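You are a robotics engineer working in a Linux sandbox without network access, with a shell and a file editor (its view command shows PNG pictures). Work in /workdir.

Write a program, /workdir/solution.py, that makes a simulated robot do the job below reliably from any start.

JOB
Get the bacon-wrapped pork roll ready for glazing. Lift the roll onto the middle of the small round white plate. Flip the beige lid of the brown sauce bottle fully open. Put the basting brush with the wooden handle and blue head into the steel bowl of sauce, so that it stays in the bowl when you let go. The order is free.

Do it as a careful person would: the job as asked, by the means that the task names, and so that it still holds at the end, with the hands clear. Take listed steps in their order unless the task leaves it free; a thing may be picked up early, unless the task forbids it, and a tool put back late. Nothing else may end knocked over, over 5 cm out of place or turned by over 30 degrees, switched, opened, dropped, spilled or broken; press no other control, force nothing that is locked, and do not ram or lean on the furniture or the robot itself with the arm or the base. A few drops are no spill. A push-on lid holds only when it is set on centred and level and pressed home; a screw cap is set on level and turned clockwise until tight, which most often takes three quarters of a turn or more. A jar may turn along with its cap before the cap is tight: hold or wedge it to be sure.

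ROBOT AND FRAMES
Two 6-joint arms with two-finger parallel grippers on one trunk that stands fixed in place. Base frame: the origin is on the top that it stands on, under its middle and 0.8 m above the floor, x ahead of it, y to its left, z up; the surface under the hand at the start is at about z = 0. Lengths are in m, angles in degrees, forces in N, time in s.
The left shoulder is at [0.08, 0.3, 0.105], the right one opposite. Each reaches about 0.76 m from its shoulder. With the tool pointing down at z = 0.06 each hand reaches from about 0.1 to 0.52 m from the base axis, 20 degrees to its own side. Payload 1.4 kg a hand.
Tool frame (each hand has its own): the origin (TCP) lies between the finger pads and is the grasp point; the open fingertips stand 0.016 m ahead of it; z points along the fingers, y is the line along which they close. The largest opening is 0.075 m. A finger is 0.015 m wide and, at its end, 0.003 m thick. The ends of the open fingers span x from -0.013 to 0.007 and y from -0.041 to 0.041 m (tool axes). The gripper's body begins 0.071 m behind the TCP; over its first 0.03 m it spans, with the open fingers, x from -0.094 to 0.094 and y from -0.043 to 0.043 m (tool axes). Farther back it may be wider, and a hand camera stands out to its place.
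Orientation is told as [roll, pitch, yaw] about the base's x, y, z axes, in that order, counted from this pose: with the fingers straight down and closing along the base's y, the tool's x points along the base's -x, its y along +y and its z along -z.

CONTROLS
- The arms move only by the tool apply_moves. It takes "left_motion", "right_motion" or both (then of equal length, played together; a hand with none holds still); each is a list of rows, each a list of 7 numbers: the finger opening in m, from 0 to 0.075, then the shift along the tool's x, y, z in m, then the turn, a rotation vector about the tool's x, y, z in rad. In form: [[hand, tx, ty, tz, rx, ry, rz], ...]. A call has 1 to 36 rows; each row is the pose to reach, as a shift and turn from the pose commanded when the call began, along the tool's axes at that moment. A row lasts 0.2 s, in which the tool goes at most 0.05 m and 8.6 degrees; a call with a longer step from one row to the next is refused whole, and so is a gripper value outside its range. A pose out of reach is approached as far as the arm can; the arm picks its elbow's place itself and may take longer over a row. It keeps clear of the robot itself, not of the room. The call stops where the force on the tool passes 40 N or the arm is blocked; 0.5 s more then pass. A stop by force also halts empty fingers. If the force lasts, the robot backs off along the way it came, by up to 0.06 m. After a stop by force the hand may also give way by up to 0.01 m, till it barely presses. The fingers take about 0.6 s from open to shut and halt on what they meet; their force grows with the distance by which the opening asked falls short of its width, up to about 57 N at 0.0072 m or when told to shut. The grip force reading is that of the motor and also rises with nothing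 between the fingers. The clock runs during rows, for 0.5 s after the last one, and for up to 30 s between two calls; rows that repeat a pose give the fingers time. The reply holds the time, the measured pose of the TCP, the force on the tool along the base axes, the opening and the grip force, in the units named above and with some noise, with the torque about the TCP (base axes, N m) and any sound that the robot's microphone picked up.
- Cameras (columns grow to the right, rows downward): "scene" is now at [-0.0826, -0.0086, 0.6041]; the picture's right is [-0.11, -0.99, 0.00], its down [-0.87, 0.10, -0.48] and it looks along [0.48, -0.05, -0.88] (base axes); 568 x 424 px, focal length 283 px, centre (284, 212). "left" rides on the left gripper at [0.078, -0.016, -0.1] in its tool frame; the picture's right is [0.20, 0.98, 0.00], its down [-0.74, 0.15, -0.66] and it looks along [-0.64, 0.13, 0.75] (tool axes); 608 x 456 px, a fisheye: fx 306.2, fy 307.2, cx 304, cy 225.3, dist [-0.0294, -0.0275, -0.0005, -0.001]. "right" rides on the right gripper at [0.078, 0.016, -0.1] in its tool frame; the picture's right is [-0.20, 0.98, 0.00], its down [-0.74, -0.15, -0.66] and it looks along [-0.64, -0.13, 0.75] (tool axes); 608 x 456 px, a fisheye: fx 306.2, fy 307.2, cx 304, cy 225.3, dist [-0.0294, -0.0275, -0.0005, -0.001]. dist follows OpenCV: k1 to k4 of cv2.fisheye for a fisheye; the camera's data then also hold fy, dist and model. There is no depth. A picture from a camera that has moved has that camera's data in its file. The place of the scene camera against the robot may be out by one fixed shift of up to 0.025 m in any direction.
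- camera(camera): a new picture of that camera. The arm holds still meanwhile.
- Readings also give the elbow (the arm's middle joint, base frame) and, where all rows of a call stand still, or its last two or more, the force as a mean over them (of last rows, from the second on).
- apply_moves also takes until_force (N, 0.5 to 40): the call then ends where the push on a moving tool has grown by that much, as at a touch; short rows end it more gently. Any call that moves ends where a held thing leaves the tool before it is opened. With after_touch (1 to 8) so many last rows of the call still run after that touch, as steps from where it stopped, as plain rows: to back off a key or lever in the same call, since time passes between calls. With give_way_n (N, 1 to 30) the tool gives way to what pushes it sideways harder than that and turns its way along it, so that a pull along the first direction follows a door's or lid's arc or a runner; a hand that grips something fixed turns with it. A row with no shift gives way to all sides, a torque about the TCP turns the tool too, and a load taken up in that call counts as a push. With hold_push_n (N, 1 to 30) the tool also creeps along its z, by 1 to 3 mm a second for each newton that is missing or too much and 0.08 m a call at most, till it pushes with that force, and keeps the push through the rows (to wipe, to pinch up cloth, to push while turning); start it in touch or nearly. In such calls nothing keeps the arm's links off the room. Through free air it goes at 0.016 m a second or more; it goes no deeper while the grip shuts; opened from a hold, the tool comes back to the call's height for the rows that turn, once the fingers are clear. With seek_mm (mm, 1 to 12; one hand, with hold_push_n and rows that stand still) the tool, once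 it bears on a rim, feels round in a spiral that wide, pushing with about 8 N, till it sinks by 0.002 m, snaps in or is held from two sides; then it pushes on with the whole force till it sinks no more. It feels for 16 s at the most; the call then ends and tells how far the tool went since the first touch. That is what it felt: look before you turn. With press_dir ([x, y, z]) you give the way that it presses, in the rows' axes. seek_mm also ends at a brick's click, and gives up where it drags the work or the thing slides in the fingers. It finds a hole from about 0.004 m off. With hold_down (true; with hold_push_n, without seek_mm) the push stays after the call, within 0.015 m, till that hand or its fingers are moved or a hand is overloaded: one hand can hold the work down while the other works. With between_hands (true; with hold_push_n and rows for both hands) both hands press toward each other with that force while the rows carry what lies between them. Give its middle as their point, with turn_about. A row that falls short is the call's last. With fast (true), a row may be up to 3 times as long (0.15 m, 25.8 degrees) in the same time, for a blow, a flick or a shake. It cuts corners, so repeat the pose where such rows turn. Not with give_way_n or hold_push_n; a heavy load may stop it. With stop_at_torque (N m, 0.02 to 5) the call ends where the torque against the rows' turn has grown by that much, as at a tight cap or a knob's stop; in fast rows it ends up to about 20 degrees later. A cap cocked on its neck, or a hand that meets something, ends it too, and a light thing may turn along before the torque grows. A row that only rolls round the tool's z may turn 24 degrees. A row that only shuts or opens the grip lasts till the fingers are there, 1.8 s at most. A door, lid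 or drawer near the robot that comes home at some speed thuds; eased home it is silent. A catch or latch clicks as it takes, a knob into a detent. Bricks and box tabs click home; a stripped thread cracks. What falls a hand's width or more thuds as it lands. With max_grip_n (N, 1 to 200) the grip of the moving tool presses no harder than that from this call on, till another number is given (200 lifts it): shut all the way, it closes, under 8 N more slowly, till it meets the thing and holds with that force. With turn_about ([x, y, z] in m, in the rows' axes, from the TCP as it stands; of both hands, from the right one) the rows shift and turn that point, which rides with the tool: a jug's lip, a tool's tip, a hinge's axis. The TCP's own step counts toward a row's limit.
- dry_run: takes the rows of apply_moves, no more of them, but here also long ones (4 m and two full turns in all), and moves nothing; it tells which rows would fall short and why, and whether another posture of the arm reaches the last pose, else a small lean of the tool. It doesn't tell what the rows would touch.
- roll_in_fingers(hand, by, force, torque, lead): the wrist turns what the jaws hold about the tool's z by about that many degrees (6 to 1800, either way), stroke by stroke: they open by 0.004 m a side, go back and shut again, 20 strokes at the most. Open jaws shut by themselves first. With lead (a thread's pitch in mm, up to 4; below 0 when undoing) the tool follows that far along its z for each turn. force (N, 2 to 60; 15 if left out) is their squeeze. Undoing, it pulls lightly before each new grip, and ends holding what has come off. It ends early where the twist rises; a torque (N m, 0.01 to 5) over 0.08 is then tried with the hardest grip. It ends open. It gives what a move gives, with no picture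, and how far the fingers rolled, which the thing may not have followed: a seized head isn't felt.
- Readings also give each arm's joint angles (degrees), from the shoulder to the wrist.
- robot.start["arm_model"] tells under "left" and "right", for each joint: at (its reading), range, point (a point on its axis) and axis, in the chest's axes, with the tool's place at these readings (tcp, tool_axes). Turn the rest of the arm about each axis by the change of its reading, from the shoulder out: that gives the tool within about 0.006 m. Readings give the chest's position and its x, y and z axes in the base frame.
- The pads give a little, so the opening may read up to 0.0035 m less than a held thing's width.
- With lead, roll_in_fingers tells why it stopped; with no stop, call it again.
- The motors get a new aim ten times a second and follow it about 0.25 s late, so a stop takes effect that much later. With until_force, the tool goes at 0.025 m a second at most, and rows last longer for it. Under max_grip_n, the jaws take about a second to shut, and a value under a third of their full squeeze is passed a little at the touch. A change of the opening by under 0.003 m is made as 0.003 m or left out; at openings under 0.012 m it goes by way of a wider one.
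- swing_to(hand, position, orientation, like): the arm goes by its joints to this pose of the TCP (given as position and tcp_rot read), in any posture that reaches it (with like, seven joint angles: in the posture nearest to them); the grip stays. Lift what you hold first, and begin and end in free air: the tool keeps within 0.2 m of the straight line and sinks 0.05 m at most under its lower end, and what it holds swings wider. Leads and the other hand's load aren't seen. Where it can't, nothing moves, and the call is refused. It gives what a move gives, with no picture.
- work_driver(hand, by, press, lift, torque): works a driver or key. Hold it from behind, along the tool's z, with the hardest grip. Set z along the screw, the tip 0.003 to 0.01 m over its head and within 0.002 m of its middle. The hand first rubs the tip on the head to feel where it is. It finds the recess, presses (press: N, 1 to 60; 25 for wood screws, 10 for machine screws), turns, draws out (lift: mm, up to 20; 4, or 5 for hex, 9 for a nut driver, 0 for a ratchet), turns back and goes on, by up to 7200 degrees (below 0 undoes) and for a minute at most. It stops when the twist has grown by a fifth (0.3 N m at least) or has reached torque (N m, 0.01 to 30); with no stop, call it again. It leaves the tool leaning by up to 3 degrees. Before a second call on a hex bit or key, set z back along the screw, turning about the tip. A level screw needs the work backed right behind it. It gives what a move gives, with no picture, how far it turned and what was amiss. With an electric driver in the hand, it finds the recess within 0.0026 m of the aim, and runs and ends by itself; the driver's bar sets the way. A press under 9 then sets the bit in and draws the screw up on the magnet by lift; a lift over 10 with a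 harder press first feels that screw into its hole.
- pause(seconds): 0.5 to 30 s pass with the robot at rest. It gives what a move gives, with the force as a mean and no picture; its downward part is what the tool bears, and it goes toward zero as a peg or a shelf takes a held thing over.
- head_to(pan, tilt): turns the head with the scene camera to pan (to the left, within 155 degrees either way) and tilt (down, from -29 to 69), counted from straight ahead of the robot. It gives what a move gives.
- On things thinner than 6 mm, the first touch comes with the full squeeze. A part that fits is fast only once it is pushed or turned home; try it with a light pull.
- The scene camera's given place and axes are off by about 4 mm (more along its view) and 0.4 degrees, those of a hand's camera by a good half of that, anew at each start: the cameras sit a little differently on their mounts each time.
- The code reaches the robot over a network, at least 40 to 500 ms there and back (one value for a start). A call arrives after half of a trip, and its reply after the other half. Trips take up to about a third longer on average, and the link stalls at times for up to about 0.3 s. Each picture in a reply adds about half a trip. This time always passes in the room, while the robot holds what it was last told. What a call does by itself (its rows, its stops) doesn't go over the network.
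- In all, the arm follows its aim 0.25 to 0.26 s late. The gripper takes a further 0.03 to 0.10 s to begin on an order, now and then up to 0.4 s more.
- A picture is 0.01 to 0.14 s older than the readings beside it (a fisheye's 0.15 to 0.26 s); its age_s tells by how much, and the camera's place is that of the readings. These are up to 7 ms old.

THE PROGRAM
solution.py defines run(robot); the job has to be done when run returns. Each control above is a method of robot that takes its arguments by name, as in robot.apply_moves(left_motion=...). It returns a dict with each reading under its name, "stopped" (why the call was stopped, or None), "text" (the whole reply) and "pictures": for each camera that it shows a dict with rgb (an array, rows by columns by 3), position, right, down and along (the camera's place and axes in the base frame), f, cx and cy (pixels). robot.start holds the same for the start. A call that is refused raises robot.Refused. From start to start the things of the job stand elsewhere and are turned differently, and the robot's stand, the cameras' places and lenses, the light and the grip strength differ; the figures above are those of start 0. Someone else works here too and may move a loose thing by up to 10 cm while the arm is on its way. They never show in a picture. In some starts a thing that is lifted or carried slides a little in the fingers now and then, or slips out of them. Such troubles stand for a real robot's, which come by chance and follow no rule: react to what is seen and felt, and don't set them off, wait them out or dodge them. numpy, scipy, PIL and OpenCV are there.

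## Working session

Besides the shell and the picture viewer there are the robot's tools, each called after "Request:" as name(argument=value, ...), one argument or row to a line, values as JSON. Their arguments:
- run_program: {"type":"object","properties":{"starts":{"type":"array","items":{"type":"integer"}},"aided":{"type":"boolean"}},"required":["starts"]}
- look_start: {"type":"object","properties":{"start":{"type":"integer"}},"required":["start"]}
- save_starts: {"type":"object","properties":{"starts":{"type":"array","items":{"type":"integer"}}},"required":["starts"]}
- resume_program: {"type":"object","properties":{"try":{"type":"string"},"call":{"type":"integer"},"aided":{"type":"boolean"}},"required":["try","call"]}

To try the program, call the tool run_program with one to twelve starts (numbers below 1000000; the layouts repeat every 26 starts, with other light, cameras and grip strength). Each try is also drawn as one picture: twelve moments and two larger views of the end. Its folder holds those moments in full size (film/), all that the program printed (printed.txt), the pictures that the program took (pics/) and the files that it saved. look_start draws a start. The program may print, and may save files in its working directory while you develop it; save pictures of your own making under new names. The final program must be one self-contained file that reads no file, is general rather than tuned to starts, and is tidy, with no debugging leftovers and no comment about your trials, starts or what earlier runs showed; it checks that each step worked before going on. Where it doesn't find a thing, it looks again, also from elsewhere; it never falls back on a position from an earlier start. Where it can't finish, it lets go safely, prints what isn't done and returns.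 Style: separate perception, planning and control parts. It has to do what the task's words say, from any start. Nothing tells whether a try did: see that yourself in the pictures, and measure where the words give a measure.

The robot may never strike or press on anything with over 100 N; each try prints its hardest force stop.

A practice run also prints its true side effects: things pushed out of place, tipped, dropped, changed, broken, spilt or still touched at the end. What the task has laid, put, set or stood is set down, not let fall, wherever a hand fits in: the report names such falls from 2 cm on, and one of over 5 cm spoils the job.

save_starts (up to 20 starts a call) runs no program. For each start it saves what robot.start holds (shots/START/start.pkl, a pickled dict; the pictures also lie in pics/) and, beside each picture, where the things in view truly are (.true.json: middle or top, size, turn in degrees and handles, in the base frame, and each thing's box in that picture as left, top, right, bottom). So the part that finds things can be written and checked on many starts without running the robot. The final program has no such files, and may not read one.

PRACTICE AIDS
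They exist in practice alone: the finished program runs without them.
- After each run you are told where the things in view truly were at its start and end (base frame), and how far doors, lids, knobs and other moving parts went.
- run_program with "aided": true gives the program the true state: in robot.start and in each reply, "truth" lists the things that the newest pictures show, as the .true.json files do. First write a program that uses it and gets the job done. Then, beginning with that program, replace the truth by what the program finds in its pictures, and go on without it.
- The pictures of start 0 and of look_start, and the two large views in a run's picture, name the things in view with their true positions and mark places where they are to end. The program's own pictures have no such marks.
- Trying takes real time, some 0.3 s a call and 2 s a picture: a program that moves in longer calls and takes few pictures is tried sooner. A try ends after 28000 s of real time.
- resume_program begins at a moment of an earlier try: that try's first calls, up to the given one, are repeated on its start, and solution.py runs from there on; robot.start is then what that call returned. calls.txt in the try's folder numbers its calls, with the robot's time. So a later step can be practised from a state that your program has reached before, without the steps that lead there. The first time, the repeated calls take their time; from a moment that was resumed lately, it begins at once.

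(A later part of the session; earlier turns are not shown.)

Request:
run_program(
  starts=[88,58,97,98,99,100,101,102,103,104],
)

```text
start 88: the program ran to its end; ended at 283 s after 141 calls; force stops 0; side effects: none; picture: runs/036_start88/film.png
truly, at the start (base frame, m): bacon-wrapped pork roll middle [0.438, 0.184, 0.043]; side plate top [0.38, -0.12, 0.006], turned -90.0 degrees; sauce flip lid middle [0.239, 0.0, 0.191], turned to -0.0 degrees (shut 0.0, open 150.0); pastry brush middle [0.251, -0.271, 0.022], turned -92.0 degrees; steel sauce bowl middle [0.44, -0.285, 0.026], turned -90.0 degrees; slab of sliced bacon middle [0.354, 0.374, 0.026]; black sifter cap middle [0.542, 0.348, 0.145], turned -90.0 degrees; barbecue rub shaker middle [0.542, 0.348, 0.086], turned -90.0 degrees; bacon wrapper middle [0.346, 0.398, 0.018], its own corners [[0.187, 0.44, 0.023], [0.229, 0.268, 0.0], [0.525, 0.365, 0.02], [0.382, 0.496, 0.07]], 99% lying open; clear zip bag middle [0.466, 0.187, 0.02], its own corners [[0.355, 0.335, 0.02], [0.329, 0.063, 0.02], [0.578, 0.039, 0.02], [0.604, 0.311, 0.02]], 100% lying open; ham slice middle [0.487, -0.437, 0.003], its own corners [[0.437, -0.387, 0.003], [0.437, -0.487, 0.003], [0.537, -0.487, 0.003], [0.537, -0.387, 0.003]], 100% lying open; side plate middle [0.38, -0.12, 0.01], turned -90.0 degrees; pounded pork cutlet middle [0.376, -0.486, 0.007]; white prep tray middle [0.485, -0.49, 0.008], turned -90.0 degrees; tongs middle [0.268, -0.486, 0.015], turned -90.0 degrees; bamboo cutting board middle [0.59, 0.187, 0.01], turned -92.0 degrees
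truly, at the end (base frame, m): bacon-wrapped pork roll middle [0.379, -0.122, 0.029]; side plate top [0.38, -0.12, 0.006], turned -90.0 degrees; sauce flip lid middle [0.28, 0.001, 0.195], turned to 150.0 degrees (shut 0.0, open 150.0); pastry brush middle [0.448, -0.23, 0.058], turned -98.0 degrees; steel sauce bowl middle [0.44, -0.286, 0.026], turned -90.0 degrees; slab of sliced bacon middle [0.354, 0.374, 0.026]; bacon wrapper middle [0.346, 0.398, 0.018], its own corners [[0.187, 0.44, 0.023], [0.229, 0.268, 0.0], [0.525, 0.365, 0.02], [0.382, 0.496, 0.07]], 99% lying open; shaker flap middle [0.539, 0.342, 0.167], turned to 62.0 degrees (shut 0.0, open 130.0); tongs middle [0.266, -0.486, 0.015], turned -89.0 degrees; black sifter cap middle [0.542, 0.348, 0.145], turned -90.0 degrees; pounded pork cutlet middle [0.376, -0.486, 0.007]; barbecue rub shaker middle [0.542, 0.348, 0.086], turned -90.0 degrees; clear zip bag middle [0.466, 0.187, 0.02], its own corners [[0.355, 0.336, 0.02], [0.327, 0.063, 0.02], [0.576, 0.038, 0.02], [0.604, 0.31, 0.02]], 100% lying open; side plate middle [0.38, -0.12, 0.01], turned -90.0 degrees; ham slice middle [0.487, -0.437, 0.003], its own corners [[0.437, -0.387, 0.003], [0.437, -0.487, 0.003], [0.537, -0.487, 0.003], [0.537, -0.387, 0.003]], 100% lying open; barbecue sauce bottle middle [0.239, 0.001, 0.093], turned -90.0 degrees
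truly, parts that move: sauce flip lid turns from 0 (shut) to 150 (open) degrees: -0 at the start, -0 to 150 on the way, 150 at the end; shaker flap turns from 0 (shut) to 130 (open) degrees: 62 at the start, 62 to 62 on the way, 62 at the end
Brush into the bowl: the fingers did not close on the brush.
All three steps are done.

start 58: the program ran to its end; ended at 230 s after 128 calls; force stops 0; side effects: none; picture: runs/036_start58/film.png
truly, at the start (base frame, m): bacon-wrapped pork roll middle [0.438, 0.284, 0.043]; side plate top [0.38, -0.02, 0.006], turned -90.0 degrees; sauce flip lid middle [0.239, 0.1, 0.191], turned to -0.0 degrees (shut 0.0, open 150.0); pastry brush middle [0.251, -0.171, 0.022], turned -92.0 degrees; steel sauce bowl middle [0.44, -0.185, 0.026], turned -90.0 degrees; clear zip bag middle [0.466, 0.287, 0.02], its own corners [[0.355, 0.435, 0.02], [0.329, 0.163, 0.02], [0.578, 0.139, 0.02], [0.604, 0.411, 0.02]], 100% lying open; pounded pork cutlet middle [0.376, -0.386, 0.007]; ham slice middle [0.487, -0.337, 0.003], its own corners [[0.437, -0.287, 0.003], [0.437, -0.387, 0.003], [0.537, -0.387, 0.003], [0.537, -0.287, 0.003]], 100% lying open; white prep tray middle [0.485, -0.39, 0.008], turned -90.0 degrees; tongs middle [0.268, -0.386, 0.015], turned -90.0 degrees; shaker flap middle [0.539, 0.442, 0.167], turned to 62.0 degrees (shut 0.0, open 130.0); slab of sliced bacon middle [0.354, 0.474, 0.026]; black sifter cap middle [0.542, 0.448, 0.145], turned -90.0 degrees; barbecue rub shaker middle [0.542, 0.448, 0.086], turned -90.0 degrees; Swiss cheese slice middle [0.487, -0.445, 0.003], its own corners [[0.442, -0.4, 0.003], [0.442, -0.49, 0.003], [0.532, -0.49, 0.003], [0.532, -0.4, 0.003]],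 100% lying open; bamboo cutting board middle [0.59, 0.287, 0.01], turned -92.0 degrees
truly, at the end (base frame, m): bacon-wrapped pork roll middle [0.38, -0.025, 0.029]; side plate top [0.38, -0.02, 0.006], turned -90.0 degrees; sauce flip lid middle [0.282, 0.099, 0.195], turned to 150.0 degrees (shut 0.0, open 150.0); pastry brush middle [0.441, -0.131, 0.057], turned -91.0 degrees; steel sauce bowl middle [0.44, -0.185, 0.026], turned -90.0 degrees; tongs middle [0.268, -0.386, 0.015], turned -90.0 degrees; barbecue sauce bottle middle [0.241, 0.099, 0.093], turned -90.0 degrees; pounded pork cutlet middle [0.376, -0.386, 0.007]; slab of sliced bacon middle [0.354, 0.474, 0.026]; bacon wrapper middle [0.346, 0.498, 0.018], its own corners [[0.187, 0.54, 0.023], [0.229, 0.368, 0.0], [0.525, 0.465, 0.02], [0.382, 0.596, 0.07]], 99% lying open; shaker flap middle [0.539, 0.442, 0.167], turned to 62.0 degrees (shut 0.0, open 130.0); clear zip bag middle [0.466, 0.287, 0.02], its own corners [[0.355, 0.435, 0.02], [0.329, 0.163, 0.02], [0.577, 0.139, 0.02], [0.604, 0.411, 0.02]], 100% lying open; black sifter cap middle [0.542, 0.448, 0.145], turned -90.0 degrees; ham slice middle [0.487, -0.337, 0.003], its own corners [[0.437, -0.287, 0.003], [0.437, -0.387, 0.003], [0.537, -0.387, 0.003], [0.537, -0.287, 0.003]], 100% lying open; white prep tray middle [0.485, -0.39, 0.008], turned -90.0 degrees; barbecue rub shaker middle [0.542, 0.448, 0.086], turned -90.0 degrees
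truly, parts that move: sauce flip lid turns from 0 (shut) to 150 (open) degrees: -0 at the start, -0 to 150 on the way, 150 at the end; shaker flap turns from 0 (shut) to 130 (open) degrees: 62 at the start, 62 to 62 on the way, 62 at the end
All three steps are done.

start 97: the program ran to its end; ended at 257 s after 129 calls; force stops 0; side effects: none; picture: runs/036_start97/film.png
truly, at the start (base frame, m): bacon-wrapped pork roll middle [0.438, 0.184, 0.043]; side plate top [0.38, -0.12, 0.006], turned -90.0 degrees; sauce flip lid middle [0.239, 0.0, 0.191], turned to -0.0 degrees (shut 0.0, open 150.0); pastry brush middle [0.251, -0.271, 0.022], turned -92.0 degrees; steel sauce bowl middle [0.44, -0.285, 0.026], turned -90.0 degrees; slab of sliced bacon middle [0.354, 0.374, 0.026]; bacon wrapper middle [0.346, 0.398, 0.018], its own corners [[0.187, 0.44, 0.023], [0.229, 0.268, 0.0], [0.525, 0.365, 0.02], [0.382, 0.496, 0.07]], 99% lying open; barbecue rub shaker middle [0.542, 0.348, 0.086], turned -90.0 degrees; clear zip bag middle [0.466, 0.187, 0.02], its own corners [[0.355, 0.335, 0.02], [0.329, 0.063, 0.02], [0.578, 0.039, 0.02], [0.604, 0.311, 0.02]], 100% lying open; ham slice middle [0.487, -0.437, 0.003], its own corners [[0.437, -0.387, 0.003], [0.437, -0.487, 0.003], [0.537, -0.487, 0.003], [0.537, -0.387, 0.003]], 100% lying open; side plate middle [0.38, -0.12, 0.01], turned -90.0 degrees; pounded pork cutlet middle [0.376, -0.486, 0.007]; bamboo cutting board middle [0.59, 0.187, 0.01], turned -92.0 degrees; white prep tray middle [0.485, -0.49, 0.008], turned -90.0 degrees; tongs middle [0.268, -0.486, 0.015], turned -90.0 degrees; bacon rasher middle [0.57, -0.49, 0.003], its own corners [[0.551, -0.383, 0.003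], [0.552, -0.593, 0.003], [0.581, -0.597, 0.003], [0.584, -0.387, 0.003]], 100% lying open
truly, at the end (base frame, m): bacon-wrapped pork roll middle [0.379, -0.122, 0.029]; side plate top [0.38, -0.12, 0.006], turned -90.0 degrees; sauce flip lid middle [0.28, 0.001, 0.195], turned to 150.0 degrees (shut 0.0, open 150.0); pastry brush middle [0.441, -0.232, 0.056], turned -91.0 degrees; steel sauce bowl middle [0.44, -0.285, 0.026], turned -90.0 degrees; slab of sliced bacon middle [0.354, 0.374, 0.026]; bacon wrapper middle [0.346, 0.398, 0.018], its own corners [[0.187, 0.44, 0.023], [0.229, 0.268, 0.0], [0.525, 0.365, 0.02], [0.382, 0.496, 0.07]], 99% lying open; shaker flap middle [0.539, 0.342, 0.167], turned to 62.0 degrees (shut 0.0, open 130.0); black sifter cap middle [0.542, 0.348, 0.145], turned -90.0 degrees; tongs middle [0.268, -0.486, 0.015], turned -90.0 degrees; barbecue rub shaker middle [0.542, 0.348, 0.086], turned -90.0 degrees; pounded pork cutlet middle [0.376, -0.486, 0.007]; clear zip bag middle [0.465, 0.187, 0.02], its own corners [[0.353, 0.335, 0.02], [0.328, 0.062, 0.02], [0.577, 0.039, 0.02], [0.602, 0.312, 0.02]], 100% lying open; side plate middle [0.38, -0.12, 0.01], turned -90.0 degrees; barbecue sauce bottle middle [0.239, 0.001, 0.093], turned -90.0 degrees; ham slice middle [0.487, -0.437, 0.003], its own corners [[0.437, -0.387, 0.003], [0.437, -0.487, 0.003], [0.537, -0.487, 0.003], [0.537, -0.387, 0.003]], 100% lying open
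truly, parts that move: sauce flip lid turns from 0 (shut) to 150 (open) degrees: -0 at the start, -0 to 150 on the way, 150 at the end; shaker flap turns from 0 (shut) to 130 (open) degrees: 62 at the start, 62 to 62 on the way, 62 at the end
All three steps are done.

start 98: the program ran to its end; ended at 227 s after 124 calls; force stops 0; side effects: none; picture: runs/036_start98/film.png
truly, at the start (base frame, m): bacon-wrapped pork roll middle [0.438, 0.234, 0.043]; side plate top [0.38, -0.07, 0.006], turned -90.0 degrees; sauce flip lid middle [0.239, 0.05, 0.191], turned to -0.0 degrees (shut 0.0, open 150.0); pastry brush middle [0.251, -0.221, 0.022], turned -92.0 degrees; steel sauce bowl middle [0.44, -0.235, 0.026], turned -90.0 degrees; clear zip bag middle [0.466, 0.237, 0.02], its own corners [[0.355, 0.385, 0.02], [0.329, 0.113, 0.02], [0.578, 0.089, 0.02], [0.604, 0.361, 0.02]], 100% lying open; slab of sliced bacon middle [0.354, 0.424, 0.026]; shaker flap middle [0.539, 0.392, 0.167], turned to 62.0 degrees (shut 0.0, open 130.0); black sifter cap middle [0.542, 0.398, 0.145], turned -90.0 degrees; ham slice middle [0.487, -0.387, 0.003], its own corners [[0.437, -0.337, 0.003], [0.437, -0.437, 0.003], [0.537, -0.437, 0.003], [0.537, -0.337, 0.003]], 100% lying open; barbecue rub shaker middle [0.542, 0.398, 0.086], turned -90.0 degrees; pounded pork cutlet middle [0.376, -0.436, 0.007]; bacon wrapper middle [0.346, 0.448, 0.018], its own corners [[0.187, 0.49, 0.023], [0.229, 0.318, 0.0], [0.525, 0.415, 0.02], [0.382, 0.546, 0.07]], 99% lying open; white prep tray middle [0.485, -0.44, 0.008], turned -90.0 degrees; tongs middle [0.268, -0.436, 0.015], turned -90.0 degrees; bamboo cutting board middle [0.59, 0.237, 0.01], turned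 -92.0 degrees
truly, at the end (base frame, m): bacon-wrapped pork roll middle [0.38, -0.073, 0.029]; side plate top [0.38, -0.07, 0.006], turned -90.0 degrees; sauce flip lid middle [0.282, 0.05, 0.195], turned to 150.0 degrees (shut 0.0, open 150.0); pastry brush middle [0.441, -0.18, 0.057], turned -90.0 degrees; steel sauce bowl middle [0.44, -0.235, 0.026], turned -90.0 degrees; tongs middle [0.268, -0.436, 0.015], turned -90.0 degrees; slab of sliced bacon middle [0.354, 0.424, 0.026]; bacon wrapper middle [0.346, 0.448, 0.018], its own corners [[0.187, 0.49, 0.023], [0.229, 0.318, 0.0], [0.525, 0.415, 0.02], [0.382, 0.546, 0.07]], 99% lying open; shaker flap middle [0.539, 0.392, 0.167], turned to 62.0 degrees (shut 0.0, open 130.0); pounded pork cutlet middle [0.376, -0.436, 0.007]; black sifter cap middle [0.542, 0.398, 0.145], turned -90.0 degrees; barbecue sauce bottle middle [0.24, 0.05, 0.093], turned -90.0 degrees; clear zip bag middle [0.466, 0.237, 0.02], its own corners [[0.355, 0.386, 0.02], [0.328, 0.113, 0.02], [0.577, 0.088, 0.02], [0.604, 0.361, 0.02]], 100% lying open; barbecue rub shaker middle [0.542, 0.398, 0.086], turned -90.0 degrees; ham slice middle [0.487, -0.387, 0.003], its own corners [[0.437, -0.337, 0.003], [0.437, -0.437, 0.003], [0.537, -0.437, 0.003], [0.537, -0.337, 0.003]], 100% lying open; white prep tray middle [0.485, -0.44, 0.008], turned -90.0 degrees
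truly, parts that move: sauce flip lid turns from 0 (shut) to 150 (open) degrees: -0 at the start, -0 to 150 on the way, 150 at the end; shaker flap turns from 0 (shut) to 130 (open) degrees: 62 at the start, 62 to 62 on the way, 62 at the end
All three steps are done.

start 99: the program ran to its end; ended at 212 s after 130 calls; force stops 0; side effects: none; picture: runs/036_start99/film.png
truly, at the start (base frame, m): bacon-wrapped pork roll middle [0.438, 0.284, 0.043]; side plate top [0.38, -0.02, 0.006], turned -90.0 degrees; sauce flip lid middle [0.239, 0.1, 0.191], turned to -0.0 degrees (shut 0.0, open 150.0); pastry brush middle [0.251, -0.171, 0.022], turned -92.0 degrees; steel sauce bowl middle [0.44, -0.185, 0.026], turned -90.0 degrees; clear zip bag middle [0.466, 0.287, 0.02], its own corners [[0.355, 0.435, 0.02], [0.329, 0.163, 0.02], [0.578, 0.139, 0.02], [0.604, 0.411, 0.02]], 100% lying open; pounded pork cutlet middle [0.376, -0.386, 0.007]; ham slice middle [0.487, -0.337, 0.003], its own corners [[0.437, -0.287, 0.003], [0.437, -0.387, 0.003], [0.537, -0.387, 0.003], [0.537, -0.287, 0.003]], 100% lying open; white prep tray middle [0.485, -0.39, 0.008], turned -90.0 degrees; tongs middle [0.268, -0.386, 0.015], turned -90.0 degrees; slab of sliced bacon middle [0.354, 0.474, 0.026]; shaker flap middle [0.539, 0.442, 0.167], turned to 62.0 degrees (shut 0.0, open 130.0); black sifter cap middle [0.542, 0.448, 0.145], turned -90.0 degrees; barbecue rub shaker middle [0.542, 0.448, 0.086], turned -90.0 degrees; Swiss cheese slice middle [0.487, -0.445, 0.003], its own corners [[0.442, -0.4, 0.003], [0.442, -0.49, 0.003], [0.532, -0.49, 0.003], [0.532, -0.4, 0.003]], 100% lying open; bamboo cutting board middle [0.59, 0.287, 0.01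], turned -92.0 degrees
truly, at the end (base frame, m): bacon-wrapped pork roll middle [0.378, -0.024, 0.029]; side plate top [0.38, -0.02, 0.006], turned -90.0 degrees; sauce flip lid middle [0.281, 0.1, 0.195], turned to 150.0 degrees (shut 0.0, open 150.0); pastry brush middle [0.439, -0.13, 0.057], turned -90.0 degrees; steel sauce bowl middle [0.44, -0.185, 0.026], turned -90.0 degrees; tongs middle [0.268, -0.386, 0.015], turned -90.0 degrees; barbecue sauce bottle middle [0.24, 0.099, 0.093], turned -90.0 degrees; pounded pork cutlet middle [0.376, -0.386, 0.007]; slab of sliced bacon middle [0.354, 0.474, 0.026]; shaker flap middle [0.539, 0.442, 0.167], turned to 62.0 degrees (shut 0.0, open 130.0); bacon wrapper middle [0.346, 0.498, 0.018], its own corners [[0.187, 0.54, 0.023], [0.229, 0.368, 0.0], [0.525, 0.465, 0.02], [0.382, 0.596, 0.07]], 99% lying open; clear zip bag middle [0.465, 0.287, 0.02], its own corners [[0.354, 0.435, 0.02], [0.327, 0.162, 0.02], [0.576, 0.138, 0.02], [0.602, 0.411, 0.02]], 100% lying open; black sifter cap middle [0.542, 0.448, 0.145], turned -90.0 degrees; ham slice middle [0.487, -0.337, 0.003], its own corners [[0.437, -0.287, 0.003], [0.437, -0.387, 0.003], [0.537, -0.387, 0.003], [0.537, -0.287, 0.003]], 100% lying open; white prep tray middle [0.485, -0.39, 0.008], turned -90.0 degrees; barbecue rub shaker middle [0.542, 0.448, 0.086], turned -90.0 degrees
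truly, parts that move: sauce flip lid turns from 0 (shut) to 150 (open) degrees: -0 at the start, -0 to 150 on the way, 150 at the end; shaker flap turns from 0 (shut) to 130 (open) degrees: 62 at the start, 62 to 62 on the way, 62 at the end
All three steps are done.

start 100: the program ran to its end; ended at 303 s after 148 calls; force stops 0; side effects: none; picture: runs/036_start100/film.png
truly, at the start (base frame, m): bacon-wrapped pork roll middle [0.438, 0.184, 0.043]; side plate top [0.38, -0.12, 0.006], turned -90.0 degrees; sauce flip lid middle [0.239, 0.0, 0.191], turned to -0.0 degrees (shut 0.0, open 150.0); pastry brush middle [0.251, -0.271, 0.022], turned -92.0 degrees; steel sauce bowl middle [0.44, -0.285, 0.026], turned -90.0 degrees; slab of sliced bacon middle [0.354, 0.374, 0.026]; black sifter cap middle [0.542, 0.348, 0.145], turned -90.0 degrees; bacon wrapper middle [0.346, 0.398, 0.018], its own corners [[0.187, 0.44, 0.023], [0.229, 0.268, 0.0], [0.525, 0.365, 0.02], [0.382, 0.496, 0.07]], 99% lying open; barbecue rub shaker middle [0.542, 0.348, 0.086], turned -90.0 degrees; clear zip bag middle [0.466, 0.187, 0.02], its own corners [[0.355, 0.335, 0.02], [0.329, 0.063, 0.02], [0.578, 0.039, 0.02], [0.604, 0.311, 0.02]], 100% lying open; ham slice middle [0.487, -0.437, 0.003], its own corners [[0.437, -0.387, 0.003], [0.437, -0.487, 0.003], [0.537, -0.487, 0.003], [0.537, -0.387, 0.003]], 100% lying open; side plate middle [0.38, -0.12, 0.01], turned -90.0 degrees; pounded pork cutlet middle [0.376, -0.486, 0.007]; white prep tray middle [0.485, -0.49, 0.008], turned -90.0 degrees; tongs middle [0.268, -0.486, 0.015], turned -90.0 degrees; bamboo cutting board middle [0.59, 0.187, 0.01], turned -92.0 degrees
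truly, at the end (base frame, m): bacon-wrapped pork roll middle [0.378, -0.123, 0.029]; side plate top [0.38, -0.12, 0.006], turned -90.0 degrees; sauce flip lid middle [0.281, 0.002, 0.195], turned to 150.0 degrees (shut 0.0, open 150.0); pastry brush middle [0.448, -0.233, 0.057], turned -99.0 degrees; steel sauce bowl middle [0.44, -0.285, 0.026], turned -90.0 degrees; slab of sliced bacon middle [0.354, 0.374, 0.026]; bacon wrapper middle [0.346, 0.398, 0.018], its own corners [[0.187, 0.44, 0.023], [0.229, 0.268, 0.0], [0.525, 0.365, 0.02], [0.382, 0.496, 0.07]], 99% lying open; tongs middle [0.268, -0.486, 0.015], turned -90.0 degrees; shaker flap middle [0.539, 0.342, 0.167], turned to 62.0 degrees (shut 0.0, open 130.0); black sifter cap middle [0.542, 0.348, 0.145], turned -90.0 degrees; pounded pork cutlet middle [0.376, -0.486, 0.007]; barbecue rub shaker middle [0.542, 0.348, 0.086], turned -90.0 degrees; clear zip bag middle [0.464, 0.187, 0.02], its own corners [[0.353, 0.335, 0.02], [0.326, 0.062, 0.02], [0.575, 0.038, 0.02], [0.602, 0.311, 0.02]], 100% lying open; side plate middle [0.38, -0.12, 0.01], turned -90.0 degrees; barbecue sauce bottle middle [0.239, 0.001, 0.093], turned -89.0 degrees; ham slice middle [0.487, -0.437, 0.003], its own corners [[0.437, -0.387, 0.003], [0.437, -0.487, 0.003], [0.537, -0.487, 0.003], [0.537, -0.387, 0.003]], 100% lying open
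truly, parts that move: sauce flip lid turns from 0 (shut) to 150 (open) degrees: -0 at the start, -0 to 150 on the way, 150 at the end; shaker flap turns from 0 (shut) to 130 (open) degrees: 62 at the start, 62 to 62 on the way, 62 at the end
Brush into the bowl: the right arm was stopped: stopped in row 4 (right hand): the held thing left the tool; the commanded pose is now the measured one.
All three steps are done.

start 101: the program ran to its end; ended at 270 s after 146 calls; force stops 0; side effects: none; picture: runs/036_start101/film.png
truly, at the start (base frame, m): bacon-wrapped pork roll middle [0.438, 0.234, 0.043]; side plate top [0.38, -0.07, 0.006], turned -90.0 degrees; sauce flip lid middle [0.239, 0.05, 0.191], turned to -0.0 degrees (shut 0.0, open 150.0); pastry brush middle [0.251, -0.221, 0.022], turned -92.0 degrees; steel sauce bowl middle [0.44, -0.235, 0.026], turned -90.0 degrees; clear zip bag middle [0.466, 0.237, 0.02], its own corners [[0.355, 0.385, 0.02], [0.329, 0.113, 0.02], [0.578, 0.089, 0.02], [0.604, 0.361, 0.02]], 100% lying open; slab of sliced bacon middle [0.354, 0.424, 0.026]; black sifter cap middle [0.542, 0.398, 0.145], turned -90.0 degrees; ham slice middle [0.487, -0.387, 0.003], its own corners [[0.437, -0.337, 0.003], [0.437, -0.437, 0.003], [0.537, -0.437, 0.003], [0.537, -0.337, 0.003]], 100% lying open; barbecue rub shaker middle [0.542, 0.398, 0.086], turned -90.0 degrees; pounded pork cutlet middle [0.376, -0.436, 0.007]; bacon wrapper middle [0.346, 0.448, 0.018], its own corners [[0.187, 0.49, 0.023], [0.229, 0.318, 0.0], [0.525, 0.415, 0.02], [0.382, 0.546, 0.07]], 99% lying open; white prep tray middle [0.485, -0.44, 0.008], turned -90.0 degrees; tongs middle [0.268, -0.436, 0.015], turned -90.0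 degrees; bamboo cutting board middle [0.59, 0.237, 0.01], turned -92.0 degrees; Swiss cheese slice middle [0.487, -0.495, 0.003], its own corners [[0.442, -0.45, 0.003], [0.442, -0.54, 0.003], [0.532, -0.54, 0.003], [0.532, -0.45, 0.003]], 100% lying open
truly, at the end (base frame, m): bacon-wrapped pork roll middle [0.379, -0.07, 0.029]; side plate top [0.38, -0.07, 0.006], turned -90.0 degrees; sauce flip lid middle [0.282, 0.05, 0.195], turned to 150.0 degrees (shut 0.0, open 150.0); pastry brush middle [0.441, -0.179, 0.058], turned -89.0 degrees; steel sauce bowl middle [0.44, -0.235, 0.026], turned -90.0 degrees; tongs middle [0.268, -0.436, 0.015], turned -90.0 degrees; slab of sliced bacon middle [0.354, 0.424, 0.026]; bacon wrapper middle [0.346, 0.448, 0.018], its own corners [[0.187, 0.49, 0.023], [0.229, 0.318, 0.0], [0.525, 0.415, 0.02], [0.382, 0.546, 0.07]], 99% lying open; shaker flap middle [0.539, 0.392, 0.167], turned to 62.0 degrees (shut 0.0, open 130.0); pounded pork cutlet middle [0.376, -0.436, 0.007]; black sifter cap middle [0.542, 0.398, 0.145], turned -90.0 degrees; barbecue sauce bottle middle [0.24, 0.051, 0.093], turned -91.0 degrees; clear zip bag middle [0.466, 0.237, 0.02], its own corners [[0.355, 0.385, 0.02], [0.329, 0.112, 0.02], [0.578, 0.089, 0.02], [0.604, 0.361, 0.02]], 100% lying open; barbecue rub shaker middle [0.542, 0.398, 0.086], turned -90.0 degrees; ham slice middle [0.487, -0.387, 0.003], its own corners [[0.437, -0.337, 0.003], [0.437, -0.437, 0.003], [0.537, -0.437, 0.003], [0.537, -0.337, 0.003]], 100% lying open; white prep tray middle [0.485, -0.44, 0.008], turned -90.0 degrees
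truly, parts that move: sauce flip lid turns from 0 (shut) to 150 (open) degrees: -0 at the start, -0 to 150 on the way, 150 at the end; shaker flap turns from 0 (shut) to 130 (open) degrees: 62 at the start, 62 to 62 on the way, 62 at the end
Brush into the bowl: the right arm was stopped: stopped in row 4 (right hand): the held thing left the tool; the commanded pose is now the measured one.
All three steps are done.

start 102: the program ran to its end; ended at 233 s after 130 calls; force stops 0; side effects: none; picture: runs/036_start102/film.png
truly, at the start (base frame, m): bacon-wrapped pork roll middle [0.438, 0.284, 0.043]; side plate top [0.38, -0.02, 0.006], turned -90.0 degrees; sauce flip lid middle [0.239, 0.1, 0.191], turned to -0.0 degrees (shut 0.0, open 150.0); pastry brush middle [0.251, -0.171, 0.022], turned -92.0 degrees; steel sauce bowl middle [0.44, -0.185, 0.026], turned -90.0 degrees; clear zip bag middle [0.466, 0.287, 0.02], its own corners [[0.355, 0.435, 0.02], [0.329, 0.163, 0.02], [0.578, 0.139, 0.02], [0.604, 0.411, 0.02]], 100% lying open; pounded pork cutlet middle [0.376, -0.386, 0.007]; ham slice middle [0.487, -0.337, 0.003], its own corners [[0.437, -0.287, 0.003], [0.437, -0.387, 0.003], [0.537, -0.387, 0.003], [0.537, -0.287, 0.003]], 100% lying open; white prep tray middle [0.485, -0.39, 0.008], turned -90.0 degrees; tongs middle [0.268, -0.386, 0.015], turned -90.0 degrees; slab of sliced bacon middle [0.354, 0.474, 0.026]; shaker flap middle [0.539, 0.442, 0.167], turned to 62.0 degrees (shut 0.0, open 130.0); black sifter cap middle [0.542, 0.448, 0.145], turned -90.0 degrees; barbecue rub shaker middle [0.542, 0.448, 0.086], turned -90.0 degrees; Swiss cheese slice middle [0.487, -0.445, 0.003], its own corners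 [[0.442, -0.4, 0.003], [0.442, -0.49, 0.003], [0.532, -0.49, 0.003], [0.532, -0.4, 0.003]], 100% lying open; bamboo cutting board middle [0.59, 0.287, 0.01], turned -92.0 degrees
truly, at the end (base frame, m): bacon-wrapped pork roll middle [0.38, -0.025, 0.029]; side plate top [0.38, -0.02, 0.006], turned -90.0 degrees; sauce flip lid middle [0.282, 0.1, 0.195], turned to 150.0 degrees (shut 0.0, open 150.0); pastry brush middle [0.441, -0.129, 0.058], turned -92.0 degrees; steel sauce bowl middle [0.44, -0.185, 0.026], turned -90.0 degrees; tongs middle [0.268, -0.386, 0.015], turned -90.0 degrees; barbecue sauce bottle middle [0.24, 0.1, 0.093], turned -90.0 degrees; pounded pork cutlet middle [0.376, -0.386, 0.007]; slab of sliced bacon middle [0.354, 0.474, 0.026]; clear zip bag middle [0.466, 0.287, 0.02], its own corners [[0.355, 0.435, 0.02], [0.329, 0.162, 0.02], [0.578, 0.139, 0.02], [0.604, 0.412, 0.02]], 100% lying open; shaker flap middle [0.539, 0.442, 0.167], turned to 62.0 degrees (shut 0.0, open 130.0); bacon wrapper middle [0.346, 0.498, 0.018], its own corners [[0.187, 0.54, 0.023], [0.229, 0.368, 0.0], [0.525, 0.465, 0.02], [0.382, 0.596, 0.07]], 99% lying open; black sifter cap middle [0.542, 0.448, 0.145], turned -90.0 degrees; ham slice middle [0.487, -0.337, 0.003], its own corners [[0.437, -0.287, 0.003], [0.437, -0.387, 0.003], [0.537, -0.387, 0.003], [0.537, -0.287, 0.003]], 100% lying open; barbecue rub shaker middle [0.542, 0.448, 0.086], turned -90.0 degrees; white prep tray middle [0.485, -0.39, 0.008], turned -90.0 degrees
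truly, parts that move: sauce flip lid turns from 0 (shut) to 150 (open) degrees: -0 at the start, -0 to 150 on the way, 150 at the end; shaker flap turns from 0 (shut) to 130 (open) degrees: 62 at the start, 62 to 62 on the way, 62 at the end
All three steps are done.

start 103: the program ran to its end; ended at 285 s after 162 calls; force stops 0; side effects: none; picture: runs/036_start103/film.png
truly, at the start (base frame, m): bacon-wrapped pork roll middle [0.438, 0.184, 0.043]; side plate top [0.38, -0.12, 0.006], turned -90.0 degrees; sauce flip lid middle [0.239, 0.0, 0.191], turned to -0.0 degrees (shut 0.0, open 150.0); pastry brush middle [0.251, -0.271, 0.022], turned -92.0 degrees; steel sauce bowl middle [0.44, -0.285, 0.026], turned -90.0 degrees; slab of sliced bacon middle [0.354, 0.374, 0.026]; black sifter cap middle [0.542, 0.348, 0.145], turned -90.0 degrees; barbecue rub shaker middle [0.542, 0.348, 0.086], turned -90.0 degrees; bacon wrapper middle [0.346, 0.398, 0.018], its own corners [[0.187, 0.44, 0.023], [0.229, 0.268, 0.0], [0.525, 0.365, 0.02], [0.382, 0.496, 0.07]], 99% lying open; clear zip bag middle [0.466, 0.187, 0.02], its own corners [[0.355, 0.335, 0.02], [0.329, 0.063, 0.02], [0.578, 0.039, 0.02], [0.604, 0.311, 0.02]], 100% lying open; ham slice middle [0.487, -0.437, 0.003], its own corners [[0.437, -0.387, 0.003], [0.437, -0.487, 0.003], [0.537, -0.487, 0.003], [0.537, -0.387, 0.003]], 100% lying open; side plate middle [0.38, -0.12, 0.01], turned -90.0 degrees; pounded pork cutlet middle [0.376, -0.486, 0.007]; white prep tray middle [0.485, -0.49, 0.008], turned -90.0 degrees; tongs middle [0.268, -0.486, 0.015], turned -90.0 degrees; bamboo cutting board middle [0.59, 0.187, 0.01], turned -92.0 degrees
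truly, at the end (base frame, m): bacon-wrapped pork roll middle [0.378, -0.123, 0.029]; side plate top [0.38, -0.12, 0.006], turned -90.0 degrees; sauce flip lid middle [0.279, 0.001, 0.195], turned to 150.0 degrees (shut 0.0, open 150.0); pastry brush middle [0.439, -0.231, 0.057], turned -90.0 degrees; steel sauce bowl middle [0.44, -0.285, 0.026], turned -90.0 degrees; slab of sliced bacon middle [0.354, 0.374, 0.026]; bacon wrapper middle [0.346, 0.398, 0.018], its own corners [[0.187, 0.44, 0.023], [0.229, 0.268, 0.0], [0.525, 0.365, 0.02], [0.382, 0.496, 0.07]], 99% lying open; shaker flap middle [0.539, 0.342, 0.167], turned to 62.0 degrees (shut 0.0, open 130.0); tongs middle [0.268, -0.486, 0.015], turned -90.0 degrees; black sifter cap middle [0.542, 0.348, 0.145], turned -90.0 degrees; pounded pork cutlet middle [0.376, -0.486, 0.007]; barbecue rub shaker middle [0.542, 0.348, 0.086], turned -90.0 degrees; clear zip bag middle [0.464, 0.186, 0.02], its own corners [[0.354, 0.336, 0.02], [0.325, 0.063, 0.02], [0.574, 0.037, 0.02], [0.602, 0.31, 0.02]], 100% lying open; side plate middle [0.38, -0.12, 0.01], turned -90.0 degrees; ham slice middle [0.487, -0.437, 0.003], its own corners [[0.437, -0.387, 0.003], [0.437, -0.487, 0.003], [0.537, -0.487, 0.003], [0.537, -0.387, 0.003]], 100% lying open; barbecue sauce bottle middle [0.238, 0.0, 0.093], turned -89.0 degrees
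truly, parts that move: sauce flip lid turns from 0 (shut) to 150 (open) degrees: -0 at the start, -0 to 150 on the way, 150 at the end; shaker flap turns from 0 (shut) to 130 (open) degrees: 62 at the start, 62 to 62 on the way, 62 at the end
Brush into the bowl: the brush does not lie as it should in the bowl.
All three steps are done.

start 104: the program ran to its end; ended at 220 s after 129 calls; force stops 0; side effects: none; picture: runs/036_start104/film.png
truly, at the start (base frame, m): bacon-wrapped pork roll middle [0.438, 0.284, 0.043]; side plate top [0.38, -0.02, 0.006], turned -90.0 degrees; sauce flip lid middle [0.239, 0.1, 0.191], turned to -0.0 degrees (shut 0.0, open 150.0); pastry brush middle [0.251, -0.171, 0.022], turned -92.0 degrees; steel sauce bowl middle [0.44, -0.185, 0.026], turned -90.0 degrees; clear zip bag middle [0.466, 0.287, 0.02], its own corners [[0.355, 0.435, 0.02], [0.329, 0.163, 0.02], [0.578, 0.139, 0.02], [0.604, 0.411, 0.02]], 100% lying open; pounded pork cutlet middle [0.376, -0.386, 0.007]; ham slice middle [0.487, -0.337, 0.003], its own corners [[0.437, -0.287, 0.003], [0.437, -0.387, 0.003], [0.537, -0.387, 0.003], [0.537, -0.287, 0.003]], 100% lying open; white prep tray middle [0.485, -0.39, 0.008], turned -90.0 degrees; tongs middle [0.268, -0.386, 0.015], turned -90.0 degrees; slab of sliced bacon middle [0.354, 0.474, 0.026]; shaker flap middle [0.539, 0.442, 0.167], turned to 62.0 degrees (shut 0.0, open 130.0); black sifter cap middle [0.542, 0.448, 0.145], turned -90.0 degrees; barbecue rub shaker middle [0.542, 0.448, 0.086], turned -90.0 degrees; Swiss cheese slice middle [0.487, -0.445, 0.003], its own corners [[0.442, -0.4, 0.003], [0.442, -0.49, 0.003], [0.532, -0.49, 0.003], [0.532, -0.4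, 0.003]], 100% lying open; bamboo cutting board middle [0.59, 0.287, 0.01], turned -92.0 degrees
truly, at the end (base frame, m): bacon-wrapped pork roll middle [0.379, -0.024, 0.029]; side plate top [0.38, -0.02, 0.006], turned -90.0 degrees; sauce flip lid middle [0.282, 0.1, 0.195], turned to 150.0 degrees (shut 0.0, open 150.0); pastry brush middle [0.449, -0.13, 0.058], turned -99.0 degrees; steel sauce bowl middle [0.44, -0.185, 0.026], turned -90.0 degrees; tongs middle [0.268, -0.386, 0.015], turned -90.0 degrees; barbecue sauce bottle middle [0.24, 0.1, 0.093], turned -90.0 degrees; pounded pork cutlet middle [0.376, -0.386, 0.007]; slab of sliced bacon middle [0.354, 0.474, 0.026]; shaker flap middle [0.539, 0.442, 0.167], turned to 62.0 degrees (shut 0.0, open 130.0); bacon wrapper middle [0.346, 0.498, 0.018], its own corners [[0.187, 0.54, 0.023], [0.229, 0.368, 0.0], [0.525, 0.465, 0.02], [0.382, 0.596, 0.07]], 99% lying open; clear zip bag middle [0.466, 0.287, 0.02], its own corners [[0.355, 0.436, 0.02], [0.328, 0.163, 0.02], [0.577, 0.138, 0.02], [0.604, 0.411, 0.02]], 100% lying open; black sifter cap middle [0.542, 0.448, 0.145], turned -90.0 degrees; ham slice middle [0.487, -0.337, 0.003], its own corners [[0.437, -0.287, 0.003], [0.437, -0.387, 0.003], [0.537, -0.387, 0.003], [0.537, -0.287, 0.003]], 100% lying open; barbecue rub shaker middle [0.542, 0.448, 0.086], turned -90.0 degrees; white prep tray middle [0.485, -0.39, 0.008], turned -90.0 degrees
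truly, parts that move: sauce flip lid turns from 0 (shut) to 150 (open) degrees: -0 at the start, -0 to 150 on the way, 150 at the end; shaker flap turns from 0 (shut) to 130 (open) degrees: 62 at the start, 62 to 62 on the way, 62 at the end
All three steps are done.
```

```bash
cd /workdir && for s in 88 103; do echo "== $s"; awk '/observe brush/{f=1} f' runs/036_start$s/log.txt | awk '/bottle/{exit} 1' | grep -v "detect b.*scene\|^   plan_drop" | cut -c1-158 | head -$([ $s = 88 ] && echo 22 || echo 62); done; for s in 100 101; do echo "== $s"; grep -B6 -m1 TROUBLE runs/036_start$s/log.txt | cut -c1-150; done
```

```text
== 88
   observe brush True [  0.2428  -0.2718   0.0248 263.7233  14.2038]
   plan_grasp right (180, 80, 0, 0.033) 0.045
#62 r t117 cpu1.2 go<approach n15 aim [ 0.247 -0.234  0.096] err [-1.  -0.1 -0.5] F [2.0, 1.0, 0.0] w 0.0449 
   detect brush v28 right [  0.245   -0.2692   0.0228 267.5278  12.3458] 0.95
   observe brush True [  0.245   -0.2695   0.0224 267.6172  10.8492]
#64 r t119 cpu0.6 pick_up<carry n2 aim [ 0.246 -0.236  0.081] err [-0.5 -0.6  0.5] F [-0.3, 0.0, 1.2] w 0.0449 
#65 r t122 cpu0.0 feel<pick_up n10 aim [ 0.246 -0.237  0.035] err [-0.9 -0.3 -0.2] F [-0.8, 0.3, 1.4] w 0.0449 
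#66 r t124 cpu0.0 feel<touch_down n5 aim [ 0.246 -0.237  0.016] err [0. 0. 0.] F [0.3, 0.1, 1.5] w 0.0449 stopped in row 6 (right hand): the force on the tool
#67 r t126 cpu0.0 touch_down<pick_up n1 aim [ 0.246 -0.237  0.017] err [-0.1 -0.2 -1.1] F [-0.6, 0.6, -1.5] w 0.0449 
#68 r t130 cpu0.0 shut<pick_up n1 aim [ 0.246 -0.237  0.017] err [ 0.1 -0.2 -0.7] F [-0.3, 0.3, 0.0] w 0.0 
#69 r t132 cpu0.0 open<pick_up n1 aim [ 0.246 -0.237  0.017] err [ 0.1 -0.2 -0.7] F [-0.5, -1.2, -1.0] w 0.0444 
TROUBLE the fingers did not close on the brush
#70 r t134 cpu0.0 back_out<withdraw n5 aim [ 0.246 -0.236  0.077] err [ 0.4 -0.9 -1.1] F [0.4, -0.5, -1.9] w 0.0444 
#71 r t137 cpu0.0 go<withdraw n13 aim [ 0.27 -0.32  0.26] err [ 0.  -0.2  0.8] F [-0.2, 0.5, -2.3] w 0.0444 
#73 r t142 cpu2.3 go<inspect n6 aim [ 0.215 -0.244  0.101] err [-0.5  0.6  1.3] F [1.1, 0.1, 1.8] w 0.0444 
   detect brush v30 right [  0.1823  -0.2627  -0.0033 268.9843   3.2485] 0.99
   observe brush True [  0.1791  -0.2607   0.0053 268.9843   3.2485]
   plan_grasp right (180, 80, 0, 0.057) 0.045
#78 r t150 cpu1.8 go<approach n19 aim [ 0.18  -0.213  0.082] err [0.8 2.  0.5] F [0.1, -0.1, 1.2] w 0.0444 
   detect brush v31 right [  0.1766  -0.2603   0.0122 269.6625   6.18  ] 0.98
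   observe brush True [  0.177   -0.2575   0.0095 270.3072  -0.2523]
#80 r t152 cpu0.6 pick_up<carry n1 aim [ 0.177 -0.212  0.074] err [ 0.4  0.1 -0.5] F [1.5, 1.6, 0.7] w 0.0444 
== 103
   observe brush True [  0.2415  -0.2674   0.0249 264.4264  14.2696]
   plan_grasp right (180, 80, 0, 0.033) 0.045
#62 r t96 cpu1.0 go<approach n15 aim [ 0.245 -0.23   0.097] err [-3.5  0.2  0.1] F [-0.6, -1.7, 0.3] w 0.0451 
   detect brush v28 right [  0.2462  -0.2657   0.0192 268.2634  11.1698] 0.97
   observe brush True [  0.2459  -0.2661   0.0205 268.137   10.9912]
#64 r t97 cpu0.5 pick_up<carry n2 aim [ 0.247 -0.233  0.079] err [-0.9 -0.6  0.3] F [1.6, 1.4, 0.4] w 0.0451 
#65 r t100 cpu0.0 feel<pick_up n10 aim [ 0.247 -0.233  0.033] err [-1.2 -0.1  0.9] F [0.9, 0.3, 0.8] w 0.0451 
#66 r t102 cpu0.0 feel<touch_down n5 aim [ 0.246 -0.235  0.013] err [0. 0. 0.] F [-0.5, -0.8, 2.4] w 0.0451 stopped in row 6 (right hand): the force on the to
#67 r t103 cpu0.0 touch_down<pick_up n1 aim [ 0.246 -0.235  0.015] err [-0.2 -0.1 -1.2] F [-0.1, 0.2, -1.7] w 0.0451 
#68 r t106 cpu0.0 shut<pick_up n1 aim [ 0.246 -0.235  0.015] err [-0.5 -0.5 -0.8] F [0.0, 0.2, 0.3] w 0.0163 
#69 r t108 cpu0.0 pick_up<carry n4 aim [ 0.247 -0.234  0.064] err [ 1.   0.1 -1.6] F [-0.1, -0.4, -1.3] w 0.0163 
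   load v29 [31.3 -0.3 -3.3] change [ 0.2 -0.3  2.4] 1.4 [  0.2473  -0.2648   0.0666 -91.5811   9.8954]
#72 r t113 cpu0.5 go<set_down n18 aim [ 0.453 -0.258  0.089] err [-0.3 -0.1  0.4] F [-4.3, 0.0, -1.4] w 0.0163 
   load v31 [31.1  0.1 -4.6] change [-0.2  0.3 -1.3] 0.6 [  0.452   -0.2894   0.0844 -90.2964  -8.602 ]
   detect bowl v31 right [ 0.4355 -0.2838  0.0464] 0.95
   observe bowl True [ 0.4355 -0.2842  0.047 ]
#74 r t116 cpu0.2 set_down<carry n12 aim [ 0.436 -0.198  0.073] err [-0.7 -1.  -0.9] F [-4.2, 1.3, -1.7] w 0.0163 
   load v32 [31.4  0.  -2.8] change [ 0.3 -0.   1.8] 1.9 [  0.4347  -0.2262   0.0556 -89.7828 -26.9004]
#76 r t117 cpu0.1 settle<set_down n1 aim [ 0.437 -0.199  0.076] err [ 0.5 -1.2 -1.3] F [-2.8, 1.0, -0.6] w 0.0163 
#77 r t118 cpu0.0 settle<set_down n1 aim [ 0.435 -0.199  0.077] err [ 0.3 -1.6 -1.9] F [3.6, -0.1, -0.6] w 0.0163 
#78 r t119 cpu0.0 feel<set_down n3 aim [ 0.435 -0.202  0.075] err [0. 0. 0.] F [4.2, 0.6, 0.0] w 0.0163 stopped in row 3 (right hand): the force on the tool c
#79 r t121 cpu0.0 open<set_down n1 aim [ 0.435 -0.202  0.075] err [-0.3  0.1  0.2] F [-1.6, 0.6, -1.2] w 0.0422 
#80 r t122 cpu0.0 back_out<set_down n4 aim [ 0.435 -0.239  0.123] err [0.8 0.9 0.5] F [-3.7, -0.4, -2.6] w 0.0422 
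   detect brush v33 right [  0.4355  -0.2297   0.0514 -90.8014 -20.6307] 0.93
   observe brush True [  0.4355  -0.2297   0.0514 -90.8014 -20.6307]
#82 r t127 cpu1.6 go<inspect n12 aim [ 0.386 -0.286  0.134] err [ 0.9 -1.1 -1.1] F [2.6, 0.3, 0.8] w 0.0422 
   detect bowl v34 right [ 0.4347 -0.2841  0.049 ] 0.84
   observe bowl True [ 0.4358 -0.2844  0.0476]
   detect brush v34 right [  0.4838  -0.229    0.0109 261.147  -17.2404] 0.75
   observe brush True [  0.4602  -0.2342   0.03   261.147  -17.2404]
#84 r t131 cpu1.9 go<inspect n6 aim [ 0.38  -0.241  0.118] err [-0.3  0.3 -0.2] F [-2.0, -1.1, -0.7] w 0.0422 
   detect bowl v35 right [ 0.4341 -0.2824  0.0485] 0.76
   observe bowl True [ 0.4354 -0.2839  0.0477]
   detect brush v35 right [  0.5177  -0.2972  -0.0052 260.7845 -21.666 ] 0.72
   observe brush True [  0.4508  -0.254    0.0375 260.7845 -21.666 ]
   verify False 0.0337
TROUBLE the brush does not lie as it should in the bowl
#86 r t134 cpu0.8 go<withdraw n6 aim [ 0.27 -0.32  0.26] err [ 0.8 -0.6 -0.3] F [0.4, 0.0, -2.9] w 0.0422 
   solve 0.48 377 [ 0.5  1.5 -2.   1.1  0.4  0.7 -3.7 -1.4  3. ] [-1.4  1.2  0.2  0.9 -3.4 -0.2 -4.4  2.4  1.3]
   detect bowl v43 left [0.461  0.5203 0.0574] 0.59
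   detect bowl v50 right [ 0.4365 -0.2844  0.0495] 0.76
   detect brush v43 left [  0.4426  -0.2154   0.0628 243.5801 -14.8132] 0.03
   detect brush v50 right [  0.4361  -0.2288   0.0545 269.6277 -24.3349] 0.74
   solve 0.48 377 [ 0.5  1.5 -2.   1.1  0.4  0.7 -3.7 -1.4  3. ] [-1.4  1.2  0.2  0.9 -3.4 -0.2 -4.4  2.4  1.3]
   detect bowl v43 left [0.4609 0.5205 0.0572] 0.59
   detect bowl v50 right [ 0.4362 -0.2844  0.0497] 0.77
   detect brush v43 left [  0.4395  -0.2125   0.0651 248.7618 -16.5682] 0.01
   detect brush v50 right [  0.436   -0.2288   0.0546 269.5229 -24.2222] 0.73
#118 r t198 cpu11.1 go<inspect n9 aim [ 0.413 -0.329  0.136] err [ 0.2 -0.8 -0.1] F [-2.3, 1.7, -2.6] w 0.0749 
   detect bowl v51 right [ 0.4343 -0.2858  0.0484] 0.91
   observe bowl True [ 0.4343 -0.2858  0.0484]
   detect brush v51 right [  0.437   -0.2282   0.0484 267.1859 -19.1631] 0.7
   observe brush True [  0.437   -0.2282   0.0484 267.1859 -19.1631]
   verify True 0.0576
#120 r t201 cpu0.7 go<withdraw n9 aim [ 0.27 -0.32  0.26] err [-0.4 -0.4 -0.1] F [0.2, 0.1, -0.8] w 0.0749 
#123 l t206 cpu2.7 go<inspect n8 aim [0.215 0.042 0.273] err [-2.4  0.5  1.3] F [-2.2, 2.1, -3.6] w 0.0749 
== 100
#70 r t134 cpu0.6 pick_up<carry n2 aim [ 0.251 -0.171  0.07 ] err [-1.8  0.2  0.5] F [-0.4, -1.3, 1.4] w 0.0449 
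#71 r t137 cpu0.0 feel<pick_up n10 aim [ 0.252 -0.164  0.025] err [-1.4  1.4  0.4] F [0.3, -0.2, 0.9] w 0.0449 
#72 r t139 cpu0.0 feel<touch_down n5 aim [ 0.251 -0.161  0.016] err [0. 0. 0.] F [0.0, -0.2, 2.1] w 0.0449 stopped in row 4 (right hand): the force on
#73 r t140 cpu0.0 touch_down<pick_up n1 aim [ 0.251 -0.161  0.017] err [-0.2 -0.5 -1.1] F [0.3, 0.2, -1.1] w 0.0449 
#74 r t144 cpu0.0 shut<pick_up n1 aim [ 0.251 -0.161  0.017] err [ 0.4 -1.  -0.5] F [-0.9, 0.6, -0.5] w 0.016 
#75 r t145 cpu0.0 pick_up<carry n3 aim [ 0.253 -0.162  0.055] err [0. 0. 0.] F [-0.7, -1.4, -1.7] w 0.002 stopped in row 4 (right hand): the held thin
TROUBLE the right arm was stopped: stopped in row 4 (right hand): the held thing left the tool; the commanded pose is now the measured one
== 101
#71 r t117 cpu0.6 pick_up<carry n2 aim [ 0.245 -0.107  0.065] err [ 0.  -0.   0.4] F [-0.4, -2.1, -0.3] w 0.045 
#72 r t120 cpu0.0 feel<pick_up n10 aim [ 0.245 -0.093  0.021] err [ 1.  -0.1  1.5] F [0.6, 0.5, 1.1] w 0.045 
#73 r t122 cpu0.0 feel<touch_down n5 aim [ 0.246 -0.09   0.014] err [0. 0. 0.] F [-1.5, -1.9, 2.0] w 0.045 stopped in row 4 (right hand): the force on
#74 r t122 cpu0.0 touch_down<pick_up n1 aim [ 0.246 -0.09   0.015] err [ 0.2 -0.1 -0.5] F [0.5, -0.8, 1.1] w 0.045 
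#75 r t126 cpu0.0 shut<pick_up n1 aim [ 0.246 -0.09   0.015] err [ 0.5 -0.9 -0.4] F [-0.2, -0.3, 0.2] w 0.0156 
#76 r t128 cpu0.0 pick_up<carry n3 aim [ 0.245 -0.087  0.052] err [0. 0. 0.] F [0.5, -0.5, -0.6] w 0.0 stopped in row 4 (right hand): the held thing l
TROUBLE the right arm was stopped: stopped in row 4 (right hand): the held thing left the tool; the commanded pose is now the measured one
```

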